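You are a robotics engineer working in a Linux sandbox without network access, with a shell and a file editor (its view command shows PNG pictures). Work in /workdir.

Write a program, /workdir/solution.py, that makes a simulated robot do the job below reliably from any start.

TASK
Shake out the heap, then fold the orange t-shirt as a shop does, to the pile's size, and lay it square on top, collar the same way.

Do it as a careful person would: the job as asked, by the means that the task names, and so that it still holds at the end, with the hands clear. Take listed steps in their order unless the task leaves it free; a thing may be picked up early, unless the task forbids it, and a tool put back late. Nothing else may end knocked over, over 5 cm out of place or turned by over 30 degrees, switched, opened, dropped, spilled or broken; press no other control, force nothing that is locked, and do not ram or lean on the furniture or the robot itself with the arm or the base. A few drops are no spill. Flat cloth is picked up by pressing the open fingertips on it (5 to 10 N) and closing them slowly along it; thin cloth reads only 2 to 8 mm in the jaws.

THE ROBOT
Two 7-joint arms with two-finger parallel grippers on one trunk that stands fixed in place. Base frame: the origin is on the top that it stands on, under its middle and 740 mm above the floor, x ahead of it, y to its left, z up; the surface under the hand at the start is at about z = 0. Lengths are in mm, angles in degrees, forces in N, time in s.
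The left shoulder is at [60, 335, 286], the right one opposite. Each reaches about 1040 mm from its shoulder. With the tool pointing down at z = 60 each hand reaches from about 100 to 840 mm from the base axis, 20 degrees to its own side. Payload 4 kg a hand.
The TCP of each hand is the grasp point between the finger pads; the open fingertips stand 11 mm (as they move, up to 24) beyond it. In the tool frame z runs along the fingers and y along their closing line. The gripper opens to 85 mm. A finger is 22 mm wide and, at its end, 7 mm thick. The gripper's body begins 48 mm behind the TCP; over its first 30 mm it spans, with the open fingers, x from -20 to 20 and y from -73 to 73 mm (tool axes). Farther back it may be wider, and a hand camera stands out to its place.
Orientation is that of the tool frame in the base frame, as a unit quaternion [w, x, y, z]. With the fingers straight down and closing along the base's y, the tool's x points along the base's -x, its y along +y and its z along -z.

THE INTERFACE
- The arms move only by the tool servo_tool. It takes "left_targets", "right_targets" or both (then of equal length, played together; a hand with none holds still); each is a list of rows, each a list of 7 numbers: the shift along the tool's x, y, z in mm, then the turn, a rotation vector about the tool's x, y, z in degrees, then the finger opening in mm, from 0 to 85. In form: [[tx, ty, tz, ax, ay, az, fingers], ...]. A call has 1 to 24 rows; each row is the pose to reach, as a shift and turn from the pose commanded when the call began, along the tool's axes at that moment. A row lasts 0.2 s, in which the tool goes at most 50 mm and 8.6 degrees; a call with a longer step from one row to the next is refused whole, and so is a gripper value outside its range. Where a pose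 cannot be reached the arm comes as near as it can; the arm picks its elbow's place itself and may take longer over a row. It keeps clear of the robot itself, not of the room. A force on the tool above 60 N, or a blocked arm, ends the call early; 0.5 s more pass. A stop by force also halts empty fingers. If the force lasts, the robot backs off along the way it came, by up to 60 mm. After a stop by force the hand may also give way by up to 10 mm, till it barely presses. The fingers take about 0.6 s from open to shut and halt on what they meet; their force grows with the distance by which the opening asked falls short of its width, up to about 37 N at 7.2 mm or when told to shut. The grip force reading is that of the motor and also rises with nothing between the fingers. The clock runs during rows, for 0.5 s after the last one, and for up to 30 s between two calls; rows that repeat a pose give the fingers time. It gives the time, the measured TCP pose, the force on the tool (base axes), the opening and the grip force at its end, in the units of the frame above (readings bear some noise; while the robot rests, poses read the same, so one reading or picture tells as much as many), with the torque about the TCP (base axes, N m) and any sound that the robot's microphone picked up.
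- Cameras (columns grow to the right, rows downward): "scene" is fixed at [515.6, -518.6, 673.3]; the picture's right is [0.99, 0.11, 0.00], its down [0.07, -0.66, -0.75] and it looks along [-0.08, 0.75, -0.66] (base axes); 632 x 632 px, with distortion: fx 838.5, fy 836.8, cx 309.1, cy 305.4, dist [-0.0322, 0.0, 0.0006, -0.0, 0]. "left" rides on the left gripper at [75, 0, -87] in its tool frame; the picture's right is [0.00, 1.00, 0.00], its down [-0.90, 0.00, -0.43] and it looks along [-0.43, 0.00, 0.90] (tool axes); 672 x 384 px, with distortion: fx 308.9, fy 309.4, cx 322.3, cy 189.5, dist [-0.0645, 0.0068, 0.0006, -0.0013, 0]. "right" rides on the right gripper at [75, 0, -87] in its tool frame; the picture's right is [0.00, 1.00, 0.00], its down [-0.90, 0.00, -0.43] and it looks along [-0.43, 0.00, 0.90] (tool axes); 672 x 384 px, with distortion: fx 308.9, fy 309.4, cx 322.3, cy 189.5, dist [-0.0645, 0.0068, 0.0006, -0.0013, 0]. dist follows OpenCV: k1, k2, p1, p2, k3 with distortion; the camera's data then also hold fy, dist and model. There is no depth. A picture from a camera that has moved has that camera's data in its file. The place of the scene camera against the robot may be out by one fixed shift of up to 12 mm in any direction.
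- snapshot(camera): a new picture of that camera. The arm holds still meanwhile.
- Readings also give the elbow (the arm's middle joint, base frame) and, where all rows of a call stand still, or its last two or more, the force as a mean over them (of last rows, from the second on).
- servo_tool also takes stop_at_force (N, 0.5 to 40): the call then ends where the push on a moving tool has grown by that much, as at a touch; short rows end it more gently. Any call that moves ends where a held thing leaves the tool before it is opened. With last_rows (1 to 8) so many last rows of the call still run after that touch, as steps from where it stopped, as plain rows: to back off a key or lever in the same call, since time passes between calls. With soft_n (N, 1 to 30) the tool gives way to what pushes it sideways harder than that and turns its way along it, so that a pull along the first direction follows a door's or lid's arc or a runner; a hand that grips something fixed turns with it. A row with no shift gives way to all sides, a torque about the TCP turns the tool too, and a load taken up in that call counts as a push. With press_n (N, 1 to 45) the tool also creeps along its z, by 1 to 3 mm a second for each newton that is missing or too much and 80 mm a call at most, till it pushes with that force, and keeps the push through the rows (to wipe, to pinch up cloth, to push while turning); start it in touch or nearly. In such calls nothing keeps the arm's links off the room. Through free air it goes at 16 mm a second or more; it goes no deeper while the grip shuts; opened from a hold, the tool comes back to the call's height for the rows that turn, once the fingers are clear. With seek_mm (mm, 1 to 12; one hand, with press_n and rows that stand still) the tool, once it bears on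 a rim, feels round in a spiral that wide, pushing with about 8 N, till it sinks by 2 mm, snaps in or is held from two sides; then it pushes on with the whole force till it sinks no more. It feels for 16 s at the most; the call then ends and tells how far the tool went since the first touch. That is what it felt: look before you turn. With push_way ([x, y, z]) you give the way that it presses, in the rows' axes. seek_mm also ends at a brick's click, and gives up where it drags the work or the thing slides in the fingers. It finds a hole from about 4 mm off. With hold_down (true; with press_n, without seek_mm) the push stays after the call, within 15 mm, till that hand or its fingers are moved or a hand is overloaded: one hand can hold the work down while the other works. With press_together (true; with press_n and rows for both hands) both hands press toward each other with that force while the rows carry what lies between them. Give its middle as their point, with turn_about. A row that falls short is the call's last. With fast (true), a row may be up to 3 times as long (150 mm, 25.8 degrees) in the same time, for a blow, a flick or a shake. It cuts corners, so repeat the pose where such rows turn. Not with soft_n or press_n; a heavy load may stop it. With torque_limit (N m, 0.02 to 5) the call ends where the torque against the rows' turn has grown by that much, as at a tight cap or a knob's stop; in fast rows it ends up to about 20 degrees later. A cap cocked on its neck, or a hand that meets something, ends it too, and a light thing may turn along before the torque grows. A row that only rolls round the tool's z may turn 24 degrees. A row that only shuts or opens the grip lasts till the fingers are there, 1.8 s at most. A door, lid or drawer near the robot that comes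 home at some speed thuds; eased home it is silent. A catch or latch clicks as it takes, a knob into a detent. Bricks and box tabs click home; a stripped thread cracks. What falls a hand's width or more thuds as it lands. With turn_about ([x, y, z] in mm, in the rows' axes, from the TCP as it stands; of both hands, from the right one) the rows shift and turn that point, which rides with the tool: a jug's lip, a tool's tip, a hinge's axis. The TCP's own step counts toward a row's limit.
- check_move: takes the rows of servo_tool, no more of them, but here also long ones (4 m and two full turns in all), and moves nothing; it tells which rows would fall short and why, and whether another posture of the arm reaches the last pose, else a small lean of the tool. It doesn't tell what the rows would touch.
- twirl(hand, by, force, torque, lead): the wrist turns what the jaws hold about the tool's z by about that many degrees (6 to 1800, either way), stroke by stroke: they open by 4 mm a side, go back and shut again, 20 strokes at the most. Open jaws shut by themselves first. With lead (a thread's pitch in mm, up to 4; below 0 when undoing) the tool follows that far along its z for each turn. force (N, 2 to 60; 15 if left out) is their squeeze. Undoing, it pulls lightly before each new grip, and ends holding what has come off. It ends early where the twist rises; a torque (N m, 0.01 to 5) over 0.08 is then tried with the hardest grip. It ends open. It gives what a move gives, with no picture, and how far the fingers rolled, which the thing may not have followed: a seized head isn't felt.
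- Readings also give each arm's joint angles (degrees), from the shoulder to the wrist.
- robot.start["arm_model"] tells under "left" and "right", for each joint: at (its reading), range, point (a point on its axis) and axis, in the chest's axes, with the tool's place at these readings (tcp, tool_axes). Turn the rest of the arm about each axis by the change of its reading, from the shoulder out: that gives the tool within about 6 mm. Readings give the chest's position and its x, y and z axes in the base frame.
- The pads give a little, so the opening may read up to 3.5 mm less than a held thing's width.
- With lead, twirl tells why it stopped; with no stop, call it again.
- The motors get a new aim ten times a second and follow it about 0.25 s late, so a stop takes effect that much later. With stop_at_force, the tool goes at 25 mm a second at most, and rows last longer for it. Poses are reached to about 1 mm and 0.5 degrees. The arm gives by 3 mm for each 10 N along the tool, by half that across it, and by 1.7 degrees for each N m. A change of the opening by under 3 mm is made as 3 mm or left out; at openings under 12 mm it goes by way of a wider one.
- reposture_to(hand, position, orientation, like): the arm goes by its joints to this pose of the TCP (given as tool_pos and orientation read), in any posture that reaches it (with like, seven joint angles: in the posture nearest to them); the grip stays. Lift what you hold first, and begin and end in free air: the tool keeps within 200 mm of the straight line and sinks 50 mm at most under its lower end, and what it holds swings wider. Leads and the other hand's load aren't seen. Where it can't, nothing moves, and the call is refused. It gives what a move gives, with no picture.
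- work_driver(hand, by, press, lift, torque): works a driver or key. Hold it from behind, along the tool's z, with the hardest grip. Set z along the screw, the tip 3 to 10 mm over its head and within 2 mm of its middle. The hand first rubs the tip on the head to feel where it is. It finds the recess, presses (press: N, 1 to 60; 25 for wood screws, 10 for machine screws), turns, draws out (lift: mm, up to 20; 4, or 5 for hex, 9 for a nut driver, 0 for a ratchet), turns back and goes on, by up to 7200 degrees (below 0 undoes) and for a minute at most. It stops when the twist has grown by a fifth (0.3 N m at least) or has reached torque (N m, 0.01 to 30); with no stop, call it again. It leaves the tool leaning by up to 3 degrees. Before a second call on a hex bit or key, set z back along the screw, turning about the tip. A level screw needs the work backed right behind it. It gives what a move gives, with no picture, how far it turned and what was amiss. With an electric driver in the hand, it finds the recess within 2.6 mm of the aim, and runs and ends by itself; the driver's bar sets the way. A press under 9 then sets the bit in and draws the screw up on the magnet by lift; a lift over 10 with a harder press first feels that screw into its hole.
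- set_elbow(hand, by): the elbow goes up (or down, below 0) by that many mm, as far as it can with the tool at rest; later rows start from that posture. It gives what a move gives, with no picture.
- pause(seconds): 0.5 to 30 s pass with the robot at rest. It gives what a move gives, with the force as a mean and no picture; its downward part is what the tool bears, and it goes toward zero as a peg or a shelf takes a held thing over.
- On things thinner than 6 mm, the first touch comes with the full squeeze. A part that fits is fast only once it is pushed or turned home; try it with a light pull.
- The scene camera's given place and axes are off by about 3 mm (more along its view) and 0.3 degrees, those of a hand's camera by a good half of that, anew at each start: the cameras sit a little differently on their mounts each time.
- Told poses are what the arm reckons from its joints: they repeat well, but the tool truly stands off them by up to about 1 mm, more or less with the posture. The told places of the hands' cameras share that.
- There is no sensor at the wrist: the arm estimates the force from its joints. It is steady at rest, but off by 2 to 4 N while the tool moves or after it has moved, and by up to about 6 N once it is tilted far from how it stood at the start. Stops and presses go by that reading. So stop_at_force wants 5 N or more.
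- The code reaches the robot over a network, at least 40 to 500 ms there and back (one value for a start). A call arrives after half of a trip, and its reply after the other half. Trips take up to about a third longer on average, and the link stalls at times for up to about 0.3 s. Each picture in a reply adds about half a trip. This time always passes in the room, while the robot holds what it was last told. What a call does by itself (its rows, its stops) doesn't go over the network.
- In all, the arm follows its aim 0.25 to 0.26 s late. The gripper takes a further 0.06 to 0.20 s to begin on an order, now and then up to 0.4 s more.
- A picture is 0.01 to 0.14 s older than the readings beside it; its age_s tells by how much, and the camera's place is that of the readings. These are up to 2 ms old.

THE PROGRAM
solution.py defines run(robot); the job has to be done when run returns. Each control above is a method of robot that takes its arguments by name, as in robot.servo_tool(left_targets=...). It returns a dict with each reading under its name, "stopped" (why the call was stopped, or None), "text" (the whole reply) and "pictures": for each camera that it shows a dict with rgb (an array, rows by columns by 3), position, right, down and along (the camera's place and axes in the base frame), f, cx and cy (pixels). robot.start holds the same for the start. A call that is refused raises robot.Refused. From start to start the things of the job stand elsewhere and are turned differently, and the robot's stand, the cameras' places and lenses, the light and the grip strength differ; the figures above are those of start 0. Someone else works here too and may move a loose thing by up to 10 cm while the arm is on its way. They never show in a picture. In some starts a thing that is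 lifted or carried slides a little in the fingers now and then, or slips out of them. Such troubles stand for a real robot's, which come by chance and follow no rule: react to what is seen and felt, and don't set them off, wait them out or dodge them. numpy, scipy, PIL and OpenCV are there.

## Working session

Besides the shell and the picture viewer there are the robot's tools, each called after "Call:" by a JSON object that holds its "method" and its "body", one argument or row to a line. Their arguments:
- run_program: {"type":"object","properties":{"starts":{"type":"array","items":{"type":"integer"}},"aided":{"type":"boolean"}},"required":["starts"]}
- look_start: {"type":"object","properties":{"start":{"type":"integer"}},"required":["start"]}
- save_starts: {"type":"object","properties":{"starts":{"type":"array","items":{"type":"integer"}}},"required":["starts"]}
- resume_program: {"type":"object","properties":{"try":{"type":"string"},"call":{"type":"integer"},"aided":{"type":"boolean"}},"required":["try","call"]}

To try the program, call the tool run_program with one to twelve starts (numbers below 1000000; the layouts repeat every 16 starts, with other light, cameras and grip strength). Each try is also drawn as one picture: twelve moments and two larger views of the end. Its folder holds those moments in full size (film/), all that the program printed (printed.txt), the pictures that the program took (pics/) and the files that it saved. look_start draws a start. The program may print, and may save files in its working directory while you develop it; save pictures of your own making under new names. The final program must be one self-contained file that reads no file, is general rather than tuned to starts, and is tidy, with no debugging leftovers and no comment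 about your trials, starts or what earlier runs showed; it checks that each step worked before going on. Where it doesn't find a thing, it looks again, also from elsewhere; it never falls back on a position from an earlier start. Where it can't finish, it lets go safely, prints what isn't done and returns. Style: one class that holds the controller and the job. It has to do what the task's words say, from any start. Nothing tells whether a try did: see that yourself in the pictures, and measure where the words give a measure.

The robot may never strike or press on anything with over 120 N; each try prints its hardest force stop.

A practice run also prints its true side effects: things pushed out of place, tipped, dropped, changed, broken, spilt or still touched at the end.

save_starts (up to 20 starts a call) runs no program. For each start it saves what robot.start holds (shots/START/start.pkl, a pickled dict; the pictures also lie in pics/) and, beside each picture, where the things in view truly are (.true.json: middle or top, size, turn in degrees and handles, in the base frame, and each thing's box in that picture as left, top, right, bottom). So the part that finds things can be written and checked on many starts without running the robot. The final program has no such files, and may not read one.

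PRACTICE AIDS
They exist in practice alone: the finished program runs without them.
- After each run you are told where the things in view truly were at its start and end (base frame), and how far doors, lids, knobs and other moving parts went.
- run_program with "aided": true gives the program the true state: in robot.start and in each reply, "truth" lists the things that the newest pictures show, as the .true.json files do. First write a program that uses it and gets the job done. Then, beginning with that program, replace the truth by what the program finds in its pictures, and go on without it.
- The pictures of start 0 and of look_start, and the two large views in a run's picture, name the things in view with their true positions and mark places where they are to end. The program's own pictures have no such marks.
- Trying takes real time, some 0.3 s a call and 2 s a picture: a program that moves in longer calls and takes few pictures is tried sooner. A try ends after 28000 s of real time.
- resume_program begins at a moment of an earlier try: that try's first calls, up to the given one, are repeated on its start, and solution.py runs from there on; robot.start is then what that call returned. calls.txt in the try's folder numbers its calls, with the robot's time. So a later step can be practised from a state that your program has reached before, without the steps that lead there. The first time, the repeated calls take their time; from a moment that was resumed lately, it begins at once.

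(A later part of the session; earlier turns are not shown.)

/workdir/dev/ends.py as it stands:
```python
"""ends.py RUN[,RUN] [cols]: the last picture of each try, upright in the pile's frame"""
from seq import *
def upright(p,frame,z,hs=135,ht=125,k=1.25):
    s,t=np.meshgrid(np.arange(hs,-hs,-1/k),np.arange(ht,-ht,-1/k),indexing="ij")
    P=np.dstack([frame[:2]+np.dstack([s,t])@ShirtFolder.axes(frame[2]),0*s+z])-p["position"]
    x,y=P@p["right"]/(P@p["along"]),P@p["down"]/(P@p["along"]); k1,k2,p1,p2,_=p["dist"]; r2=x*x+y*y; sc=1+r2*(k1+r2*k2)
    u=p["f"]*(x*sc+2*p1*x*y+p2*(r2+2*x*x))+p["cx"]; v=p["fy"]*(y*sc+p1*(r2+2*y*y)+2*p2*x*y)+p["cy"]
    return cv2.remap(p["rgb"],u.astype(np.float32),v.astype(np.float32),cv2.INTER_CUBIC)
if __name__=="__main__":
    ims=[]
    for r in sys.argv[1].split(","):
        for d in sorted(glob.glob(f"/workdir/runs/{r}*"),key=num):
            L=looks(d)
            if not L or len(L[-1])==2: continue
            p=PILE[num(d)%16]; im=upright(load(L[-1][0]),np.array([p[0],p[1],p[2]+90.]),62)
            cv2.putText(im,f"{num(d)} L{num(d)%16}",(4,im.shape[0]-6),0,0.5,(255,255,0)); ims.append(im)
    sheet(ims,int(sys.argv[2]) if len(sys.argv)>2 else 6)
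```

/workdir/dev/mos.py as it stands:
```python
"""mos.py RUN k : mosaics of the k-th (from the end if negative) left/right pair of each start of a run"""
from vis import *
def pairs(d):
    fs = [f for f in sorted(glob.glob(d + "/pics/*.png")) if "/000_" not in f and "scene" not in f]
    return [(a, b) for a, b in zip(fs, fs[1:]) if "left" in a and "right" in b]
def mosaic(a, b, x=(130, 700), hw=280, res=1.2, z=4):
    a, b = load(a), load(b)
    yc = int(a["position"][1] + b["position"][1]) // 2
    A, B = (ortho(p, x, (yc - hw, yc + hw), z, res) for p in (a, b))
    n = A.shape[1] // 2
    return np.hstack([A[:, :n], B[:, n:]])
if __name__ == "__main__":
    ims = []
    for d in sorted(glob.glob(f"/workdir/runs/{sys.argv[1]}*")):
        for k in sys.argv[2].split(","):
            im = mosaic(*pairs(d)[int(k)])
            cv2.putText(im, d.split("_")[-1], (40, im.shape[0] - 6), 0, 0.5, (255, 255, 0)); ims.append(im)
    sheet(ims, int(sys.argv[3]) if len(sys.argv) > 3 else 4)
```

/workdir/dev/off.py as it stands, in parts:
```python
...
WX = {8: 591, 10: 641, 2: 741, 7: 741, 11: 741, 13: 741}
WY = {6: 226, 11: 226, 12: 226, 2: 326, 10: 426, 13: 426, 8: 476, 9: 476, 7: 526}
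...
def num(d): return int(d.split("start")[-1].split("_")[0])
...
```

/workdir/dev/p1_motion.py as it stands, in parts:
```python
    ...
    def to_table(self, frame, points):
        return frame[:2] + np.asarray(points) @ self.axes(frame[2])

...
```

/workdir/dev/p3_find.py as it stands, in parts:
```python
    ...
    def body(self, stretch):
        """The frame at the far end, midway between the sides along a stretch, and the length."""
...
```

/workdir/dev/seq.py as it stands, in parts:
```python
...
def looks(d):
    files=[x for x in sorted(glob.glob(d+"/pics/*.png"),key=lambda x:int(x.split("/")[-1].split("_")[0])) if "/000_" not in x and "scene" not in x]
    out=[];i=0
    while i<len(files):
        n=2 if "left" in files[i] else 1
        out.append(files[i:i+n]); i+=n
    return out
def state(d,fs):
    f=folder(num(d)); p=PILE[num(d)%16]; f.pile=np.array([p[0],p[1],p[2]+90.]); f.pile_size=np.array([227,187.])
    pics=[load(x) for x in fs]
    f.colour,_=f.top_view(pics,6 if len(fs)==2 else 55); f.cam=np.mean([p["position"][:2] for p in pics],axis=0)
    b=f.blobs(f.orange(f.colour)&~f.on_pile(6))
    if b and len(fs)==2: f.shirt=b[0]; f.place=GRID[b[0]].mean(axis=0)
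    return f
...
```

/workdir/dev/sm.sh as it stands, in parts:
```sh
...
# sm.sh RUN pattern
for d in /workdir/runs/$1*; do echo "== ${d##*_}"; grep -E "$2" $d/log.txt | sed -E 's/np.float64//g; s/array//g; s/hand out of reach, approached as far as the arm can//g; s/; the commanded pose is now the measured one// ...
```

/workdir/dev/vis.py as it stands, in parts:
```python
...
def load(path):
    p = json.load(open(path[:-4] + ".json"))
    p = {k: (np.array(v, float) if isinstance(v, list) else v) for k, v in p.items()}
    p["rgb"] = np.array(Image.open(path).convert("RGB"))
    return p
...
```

```bash
cd /workdir/dev; cat /tmp/states.log; cut -c1-230 ../runs/040_start666/log.txt | grep -v snap; python - <<'E'
from ends import *
from PIL import Image
d="/workdir/runs/040_start666"; L=looks(d); f=state(d,L[-3]); fr,ln=f.body(350)
c=np.array([*f.to_table(fr,[-ln+70,0]),fr[2]])
a=upright(load(L[-3][0]),c,8,96,105,2)
b=[np.array(Image.open(x).convert("RGB").crop((120,0,560,384))) for x in L[-2]]
Image.fromarray(np.hstack([a[:384]]+b)).save("/tmp/v.png")
E
```

```text
658
None
#1 [2s t=185.7] servo find_shirt/look/hover n=3 | 420,312,461 F-1,-1,2 w84.8 E113,338,703 J-3,7,4,71,-11,102,95 | 420,8,461 F0,2,0 w85.2 E219,-266,670 J24,24,-28,50,5,100,42 
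   truth {'centre': [342, 185, 8], 'corners': [[175, 253, 10], [140, 104, 2], [576, 110, 13], [563, 266, 2]], 'top_z': 34, 'own_corners': [[528, 197, 5], [552, 156, 6], [260, 240, 19], [231, 149, 13]], 'lies_open': 0.51, 'neck': [
strip [569.6 188.1   0.9] 431.3810639711734 [[430.1 427.1]
 [ 23.1  61.7]]
#4 [10s t=190.5] servo turn_collar/pinch n=6 | 171,238,89 F3,-2,3 w34.8 E281,465,618 J-30,38,-18,141,-23,41,170 | 177,98,90 F-1,3,-1 w35.2 E268,-195,625 J34,37,-37,119,3,18,70 
#5 [22s t=192.6] servo turn_collar/pinch n=5 | 171,237,25 F3,-1,6 w35.2 E333,535,532 J-36,55,-26,141,-10,25,158 | 177,98,28 F-1,2,4 w35.2 E294,-151,586 J39,45,-31,121,6,7,70 
#6 [58s t=195.0] servo turn_collar/pinch n=7 | 175,234,26 F0,-2,4 w2.4 E312,582,510 J-44,58,-32,141,-1,23,153 | 182,103,29 F1,4,1 w4.8 E282,-146,592 J41,44,-29,124,6,0,70 STOP stopped in row 6 (left hand): the arm was blocked (upp
Error stopped in row 6 (left hand): the arm was blocked (upper arm on something outside); the commanded pose is now the measured one
   truth {'centre': [339, 183, 8], 'corners': [[137, 213, 7], [145, 122, 15], [576, 111, 13], [563, 267, 2]], 'top_z': 32, 'own_corners': [[527, 197, 5], [552, 156, 6], [255, 235, 18], [225, 146, 13]], 'lies_open': 0.5, 'neck': [1
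#9 [97s t=197.0] servo put_down n=1 | 175,234,26 F0,-2,3 w2.4 E312,582,510 J-44,58,-32,141,-2,23,153 | 182,103,29 F1,4,1 w4.8 E282,-146,592 J41,44,-29,124,6,0,70 
#10 [128s t=199.3] servo put_down n=4 | 174,233,75 F1,-1,2 w30.4 E271,565,564 J-47,49,-38,141,-5,33,150 | 181,102,78 F0,2,-2 w29.6 E260,-182,625 J38,37,-33,122,5,10,68 
#11 [132s t=202.3] servo find_shirt/look/hover n=7 | 420,335,461 F0,-2,0 w85.2 E113,393,699 J-45,12,-47,70,-1,102,88 | 422,33,459 F-1,2,-1 w85.2 E232,-247,661 J28,27,-28,46,7,102,40 
#12 [137s t=205.5] repos find_shirt/look/hover/ease_arms n=0 | 420,336,460 F-1,1,1 w85.2 E116,344,703 J-9,8,1,71,-10,103,98 | 422,33,459 F-1,1,-1 w85.2 E232,-247,661 J28,27,-28,46,7,102,40 
   truth {'centre': [340, 184, 8], 'corners': [[132, 210, 2], [141, 108, 2], [576, 111, 13], [563, 267, 2]], 'top_z': 32, 'own_corners': [[527, 197, 5], [552, 156, 6], [257, 237, 18], [227, 148, 13]], 'lies_open': 0.5, 'neck': [13
```

View /tmp/v.png

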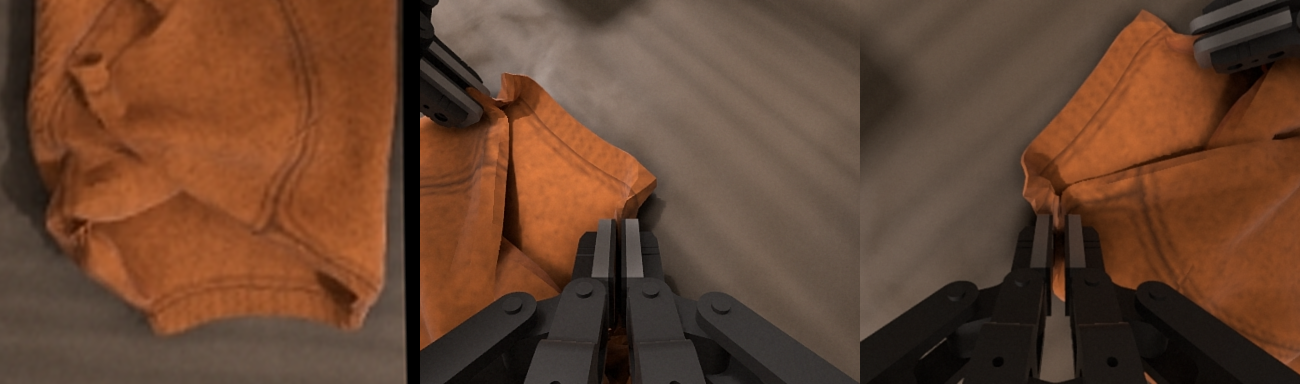

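```bash
cd /workdir/dev; python - <<'E'
from off import *
import re,collections
R=collections.defaultdict(list)
for p in sorted(glob.glob("/workdir/runs/0[234]*/log.txt")):
    if p.split("/")[-2][:3]<"024" or p.split("/")[-2][:3] in("028","029"): continue
    k=num(p.split("/log")[0]); wy=WY.get(k%16,276)+205; wx=WX.get(k%16,691)
    for l in open(p):
        m=re.match(r"#(\d+) \[.*?\] \w+ (\S+) n=\d+ \| .*?E(\S+) J(\S+) \| .*?E(\S+) J",l)
        if m:
            E=[int(x) for x in m[3].split(",")]; J=m[4]
            R[m[2].replace("attempt/","")].append((wy-E[1],k,k%16,m[1],E,J))
for w,v in sorted(R.items(),key=lambda x:min(x[1])):
    v.sort()
    if v[0][0]<115:
        seen=set(); o=[]
        for x in v:
            if x[1] not in seen and len(o)<6: seen.add(x[1]); o.append(f"{x[0]}(L{x[2]} z{x[4][2]} J3={x[5].split(',')[2]})")
        print(w[-34:],*o)
E
grep -h "turn_collar" ../runs/02[56]_start{186,202}/log.txt 2>/dev/null | cut -d'|' -f1,2 | cut -c1-140
```

```text
find_shirt/look/hover 36(L0 z576 J3=-109) 103(L11 z694 J3=-29) 112(L12 z694 J3=-24) 117(L11 z694 J3=-20) 123(L1 z696 J3=-43) 123(L3 z694 J3=-46)
turn_collar/pinch 49(L10 z510 J3=-32) 55(L15 z516 J3=-44) 63(L10 z533 J3=-34) 64(L10 z536 J3=-34) 66(L0 z524 J3=-45) 66(L8 z518 J3=-29)
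put_down 49(L10 z510 J3=-32)
spread/spread_by_ends/pinch 64(L0 z512 J3=-39) 188(L2 z568 J3=-22) 190(L8 z590 J3=-28) 192(L2 z568 J3=-22) 193(L8 z596 J3=-26) 203(L8 z605 J3=-25)
turn_collar/pinch/filmed 84(L8 z551 J3=-31)
lies_square/look_at_pile/hover 85(L0 z648 J3=-90) 93(L0 z628 J3=-97) 111(L6 z675 J3=-58) 132(L1 z688 J3=-58) 142(L11 z658 J3=-39) 156(L11 z667 J3=-25)
spread/spread_by_ends/draw_taut 87(L6 z706 J3=-5) 91(L11 z706 J3=-11) 93(L12 z707 J3=-18) 132(L15 z705 J3=-4) 134(L0 z704 J3=-7) 135(L4 z705 J3=-9)
spread/spread/spread_by_ends 90(L11 z706 J3=-11) 94(L12 z707 J3=-19) 94(L12 z707 J3=-19) 117(L0 z704 J3=12) 118(L15 z704 J3=12) 122(L3 z705 J3=13)
pread/spread_by_ends/shake_and_lay 93(L6 z707 J3=-6) 93(L11 z707 J3=-11) 95(L11 z707 J3=-12) 96(L12 z707 J3=-18) 96(L12 z707 J3=-19) 97(L12 z707 J3=-20)
survey/look/hover 99(L12 z707 J3=4) 99(L12 z707 J3=2) 103(L11 z706 J3=1) 106(L11 z706 J3=4) 115(L6 z705 J3=4) 123(L8 z638 J3=-115)
survey/survey/look/hover/ease_arms 99(L12 z707 J3=4) 100(L12 z707 J3=2) 106(L11 z706 J3=4) 134(L12 z697 J3=1) 144(L0 z707 J3=0) 145(L14 z707 J3=7)
turn_collar/let_go/filmed 105(L8 z546 J3=-45)
pread_by_ends/shake_and_lay/let_go 114(L0 z575 J3=-35) 137(L14 z592 J3=-26) 155(L3 z592 J3=-21) 183(L12 z595 J3=-3) 184(L12 z595 J3=-3) 184(L12 z596 J3=-2)
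#74 [1154s t=164.9] servo attempt/turn_collar/pinch n=6 | 194,248,89 F0,0,0 w35.3 E256,444,640 J-29,33,-18,141,-23,39,167 
#75 [1176s t=166.6] servo attempt/turn_collar/pinch n=5 | 193,248,26 F-1,1,5 w35.7 E317,519,560 J-35,50,-27,141,-9,23,156 
#76 [1304s t=169.2] servo attempt/turn_collar/pinch n=7 | 204,238,26 F0,3,6 w4.2 E302,567,536 J-43,54,-34,141,-2,20,151 
#77 [1331s t=170.8] servo attempt/turn_collar/pinch n=1 | 205,238,37 F1,2,-1 w3.4 E295,563,546 J-44,52,-35,140,-3,24,150 
#78 [1428s t=176.7] servo fold_half/attempt/turn_collar n=23 | 569,247,52 F-1,1,1 w3.4 E336,450,580 J-22,46,-22,107,-39,23,88 
#79 [1462s t=179.4] servo attempt/turn_collar/let_go n=7 | 588,268,116 F2,1,-1 w26.2 E286,470,612 J-30,40,-28,110,-42,20,93 
#68 [1342s t=164.0] servo attempt/turn_collar/pinch n=6 | 188,248,89 F2,1,0 w35.3 E254,462,635 J-33,34,-23,141,-19,38,164 
#69 [1356s t=165.9] servo attempt/turn_collar/pinch n=5 | 188,248,26 F2,3,7 w35.6 E318,524,556 J-36,50,-28,141,-5,23,153 
#70 [1400s t=168.8] servo attempt/turn_collar/pinch n=7 | 200,238,26 F2,1,6 w3.6 E304,568,533 J-43,55,-34,141,-1,21,151 
#71 [1420s t=169.9] servo attempt/turn_collar/pinch n=1 | 201,238,36 F3,2,0 w3.6 E296,565,543 J-44,53,-35,141,-2,24,150 
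#72 [1517s t=176.0] servo fold_half/attempt/turn_collar n=23 | 563,236,52 F0,0,1 w3.6 E340,436,581 J-20,46,-20,106,-35,26,83 
#73 [1560s t=178.8] servo attempt/turn_collar/let_go n=7 | 582,257,117 F1,1,2 w26.4 E289,455,616 J-27,39,-26,109,-38,24,89 
```

```bash
cd /workdir/dev; python - <<'E'
from off import *
import re
out=[]
for p in sorted(glob.glob("/workdir/runs/0[234]*/log.txt")):
    if p.split("/")[-2][:3] not in("024","025","026","032"): continue
    k=num(p.split("/log")[0]); wy=WY.get(k%16,276)+205; o=[]
    for l in open(p):
        m=re.match(r"#(\d+) \[.*?\] \w+ (\S+) n=\d+ \| (\S+) .*?E(\S+) J(\S+) \| .*?E(\S+) J",l)
        if m and "turn_collar/pinch" in m[2] and len(o)<3:
            E=[int(x) for x in m[4].split(",")]; J=[int(x) for x in m[5].split(",")]; o.append((m[3],wy-E[1],J[2],J[3],J[5]))
    if len(o)==3: out.append((k%16,f"L{k%16} {o[0][0]} room {[x[1] for x in o]} J3 {[x[2] for x in o]} J4 {[x[3] for x in o]} J6 {[x[4] for x in o]}"))
last=None
for k,s in sorted(out):
    if k!=last or k in (0,15): print(s)
    last=k
E
```

```text
L0 173,72,93 room [237, 311, 374] J3 [-21, -14, 14] J4 [138, 142, 142] J6 [19, 2, -1]
L0 196,89,91 room [206, 199, 71] J3 [-17, -31, -44] J4 [139, 142, 141] J6 [24, 4, 2]
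L0 199,91,91 room [176, 167, 66] J3 [-27, -35, -45] J4 [139, 142, 141] J6 [23, 4, 0]
L1 205,66,91 room [223, 226, 228] J3 [-16, -33, -36] J4 [138, 141, 141] J6 [20, -2, -8]
L2 197,122,90 room [197, 143, 68] J3 [-20, -34, -42] J4 [140, 142, 140] J6 [32, 10, 8]
L3 193,60,91 room [225, 247, 287] J3 [-19, -30, -25] J4 [138, 141, 142] J6 [18, -2, -8]
L4 194,64,91 room [224, 240, 305] J3 [-18, -32, -20] J4 [139, 142, 142] J6 [18, -2, -8]
L5 199,84,91 room [204, 202, 98] J3 [-19, -32, -45] J4 [139, 141, 141] J6 [23, 2, -2]
L6 188,21,91 room [196, 225, 213] J3 [-20, -30, -37] J4 [135, 137, 140] J6 [16, -2, -13]
L7 241,255,91 room [340, 268, 216] J3 [-11, -24, -32] J4 [140, 142, 140] J6 [37, 18, 17]
L8 161,292,89 room [180, 100, 66] J3 [-14, -24, -29] J4 [138, 137, 138] J6 [47, 34, 31]
L9 233,265,90 room [238, 207, 153] J3 [-29, -25, -33] J4 [139, 141, 141] J6 [35, 20, 17]
L10 188,248,89 room [169, 107, 63] J3 [-23, -28, -34] J4 [141, 141, 141] J6 [38, 23, 21]
L11 186,33,91 room [196, 216, 205] J3 [-16, -30, -40] J4 [136, 138, 141] J6 [18, -1, -15]
L12 196,12,91 room [201, 231, 217] J3 [-19, -27, -34] J4 [132, 135, 138] J6 [18, 2, -10]
L13 214,186,90 room [219, 183, 114] J3 [-28, -31, -37] J4 [140, 141, 141] J6 [33, 17, 14]
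L14 204,67,91 room [223, 226, 172] J3 [-15, -32, -42] J4 [139, 141, 141] J6 [20, -2, -7]
L15 193,97,91 room [157, 143, 55] J3 [-29, -36, -44] J4 [140, 142, 141] J6 [24, 5, 2]
L15 196,74,92 room [199, 201, 108] J3 [-24, -35, -46] J4 [139, 141, 141] J6 [20, 0, -4]
L15 199,101,92 room [185, 179, 78] J3 [-22, -31, -42] J4 [139, 141, 141] J6 [26, 6, 2]
```

```bash
cd /workdir/dev; python - <<'E'
import pickle
s=pickle.load(open("/workdir/shots/0/start.pkl","rb"))
for h in ("left","right"): print(h,s["arm_model"][h]["range"])
E
for s in 026_start192 026_start191 026_start194 026_start187; do grep -h "turn_collar" ../runs/$s/log.txt | sed -E 's/\[.*\] servo [a-z_\/]*\/([a-z_]*) /\1 /; s/F[-0-9,]* //g' | cut -c1-170; done; cat posture.py | head -40
```

```text
left [[-175.0, 175.0], [-126.0, 126.0], [-175.0, 175.0], [2.0, 145.0], [-175.0, 175.0], [-117.0, 117.0], [-175.0, 175.0]]
right [[-175.0, 175.0], [-126.0, 126.0], [-175.0, 175.0], [2.0, 145.0], [-175.0, 175.0], [-117.0, 117.0], [-175.0, 175.0]]
#67 pinch n=6 | 199,91,91 w34.8 E246,305,663 J9,27,-27,139,-40,23,139 | 194,-68,92 w35.3 E253,-306,659 J9,28,-44,138,3,16,84 
#68 pinch n=5 | 200,91,28 w35.3 E350,314,590 J4,44,-35,142,-43,4,146 | 194,-68,27 w35.5 E306,-242,616 J21,39,-30,141,8,-1,82 
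#69 pinch n=8 | 214,83,28 w4.3 E397,415,524 J-13,56,-45,141,-36,0,153 | 208,-61,28 w4.1 E382,-343,556 J-1,51,-42,141,18,-4,90 
#70 pinch n=1 | 213,83,36 w4.1 E388,410,537 J-13,54,-45,141,-36,2,152 | 209,-60,37 w3.6 E374,-349,565 J-2,49,-44,141,17,-2,89 
#71 turn_collar n=20 | 588,89,53 w3.6 E375,260,555 J13,50,6,87,-46,48,68 | 591,-66,52 w3.6 E398,-348,536 J-2,54,-26,86,-12,37,42 
#72 let_go n=7 | 607,110,117 w25.7 E332,276,603 J12,41,6,92,-47,43,71 | 610,-88,117 w26.4 E353,-364,586 J-5,45,-27,91,-12,32,42 
#65 pinch n=6 | 196,74,92 w35.5 E227,282,669 J18,25,-24,139,-40,20,132 | 189,-71,91 w34.9 E236,-291,666 J15,26,-40,138,2,16,82 
#66 pinch n=5 | 196,74,27 w35.5 E337,280,598 J12,42,-35,141,-44,0,140 | 190,-70,28 w34.9 E288,-226,624 J26,37,-27,142,8,0,80 
#67 pinch n=10 | 209,67,27 w4.5 E394,373,538 J-6,54,-46,141,-35,-4,144 | 203,-64,29 w4.5 E372,-329,568 J1,48,-41,141,16,-3,88 
#68 pinch n=1 | 210,66,36 w3.8 E383,370,553 J-6,51,-46,141,-35,-1,143 | 204,-63,38 w3.8 E365,-335,576 J0,47,-43,141,16,-1,87 
#69 turn_collar n=18 | 580,76,52 w3.8 E384,244,540 J16,53,8,81,-44,56,63 | 587,-67,52 w3.5 E406,-342,526 J-1,56,-24,80,-12,45,42 
#70 let_go n=7 | 598,97,117 w25.9 E340,258,591 J15,43,10,87,-45,52,65 | 604,-88,117 w26.2 E358,-359,581 J-4,46,-26,88,-13,38,42 
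#67 pinch n=6 | 199,124,90 w34.6 E258,308,657 J8,28,-13,140,-48,34,161 | 190,-30,90 w34.6 E245,-270,659 J20,28,-39,135,-1,14,82 
#68 pinch n=5 | 199,124,27 w35.3 E364,367,575 J-6,47,-32,142,-42,11,159 | 190,-31,27 w35.3 E294,-212,615 J28,39,-29,138,2,-1,82 
#69 pinch n=7 | 210,115,28 w4.5 E385,436,532 J-17,55,-40,140,-31,9,154 | 201,-21,28 w3.8 E293,-207,614 J29,39,-27,141,3,-10,83 
#70 pinch n=1 | 212,115,37 w3.8 E375,435,545 J-17,53,-40,140,-29,10,150 | 201,-21,39 w3.8 E284,-217,624 J28,37,-29,141,3,-8,82 
#71 turn_collar n=16 | 591,118,53 w3.8 E414,283,508 J8,58,4,69,-35,69,57 | 594,-30,52 w3.5 E429,-296,484 J6,62,-18,63,-16,63,38 
#72 let_go n=7 | 611,140,117 w25.9 E391,296,543 J7,52,5,68,-34,73,56 | 615,-53,117 w25.5 E407,-311,523 J4,56,-18,63,-16,66,37 
#60 pinch n=6 | 186,33,91 w35.1 E193,235,674 J37,23,-16,136,-40,18,122 | 192,-123,90 w35.1 E306,-412,617 J-17,39,-44,140,-21,23,132 
#61 pinch n=5 | 186,33,27 w35.1 E298,215,613 J27,39,-30,138,-45,-1,130 | 192,-122,28 w35.6 E381,-407,547 J-12,52,-39,141,-17,9,134 
#62 pinch n=7 | 197,22,28 w2.8 E323,226,597 J23,43,-40,141,-45,-15,129 | 202,-114,28 w4.3 E393,-468,503 J-21,60,-43,140,-14,8,138 
#63 pinch n=1 | 197,22,39 w2.8 E304,230,614 J24,39,-38,141,-46,-11,129 | 204,-113,36 w4.1 E386,-467,515 J-22,58,-44,141,-14,9,137 
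#64 turn_collar n=17 | 587,30,52 w2.8 E404,208,495 J20,60,13,66,-45,71,54 | 586,-119,53 w4.1 E414,-303,512 J5,58,-2,71,-30,66,54 
#65 let_go n=7 | 607,52,117 w25.6 E382,221,533 J20,54,15,66,-44,74,53 | 606,-141,117 w26.0 E393,-316,543 J3,52,-2,68,-29,72,52 
import glob,re,sys,numpy as np,collections
S=collections.defaultdict(list)
for d in sorted(glob.glob(f"/workdir/runs/{sys.argv[1]}*")):
    seen=set(); prev=None
    for l in open(d+"/log.txt"):
        J=re.findall(r" E(\S+) J(\S+)",l)
        if not J: continue
        q=np.array([[int(x) for x in (e+","+j).split(",")] for e,j in J]); who=l.split(" ")[4].split("/")[-2:]
        for i in (0,1):
            for name,bad in (("J2",q[i,4]<-18),("J6",q[i,8]<-15),("J5",abs(q[i,7])>100),("J7",abs(q[i,9])>172),("J1",abs(q[i,3])>125)):
                if bad and (i,name) not in seen: seen.add((i,name)); print(d[14:],l.split(" ")[0],"/".join(who),"LR"[i],name,q[i].tolist())
        if " repos " in l and prev is not None and np.abs(q-prev)[:,3:].max()<4: S["noop"].append(f"{d[14:17]}_{d[23:]}{l.split(' ')[0]}")
        prev=q
print(S["noop"])
```

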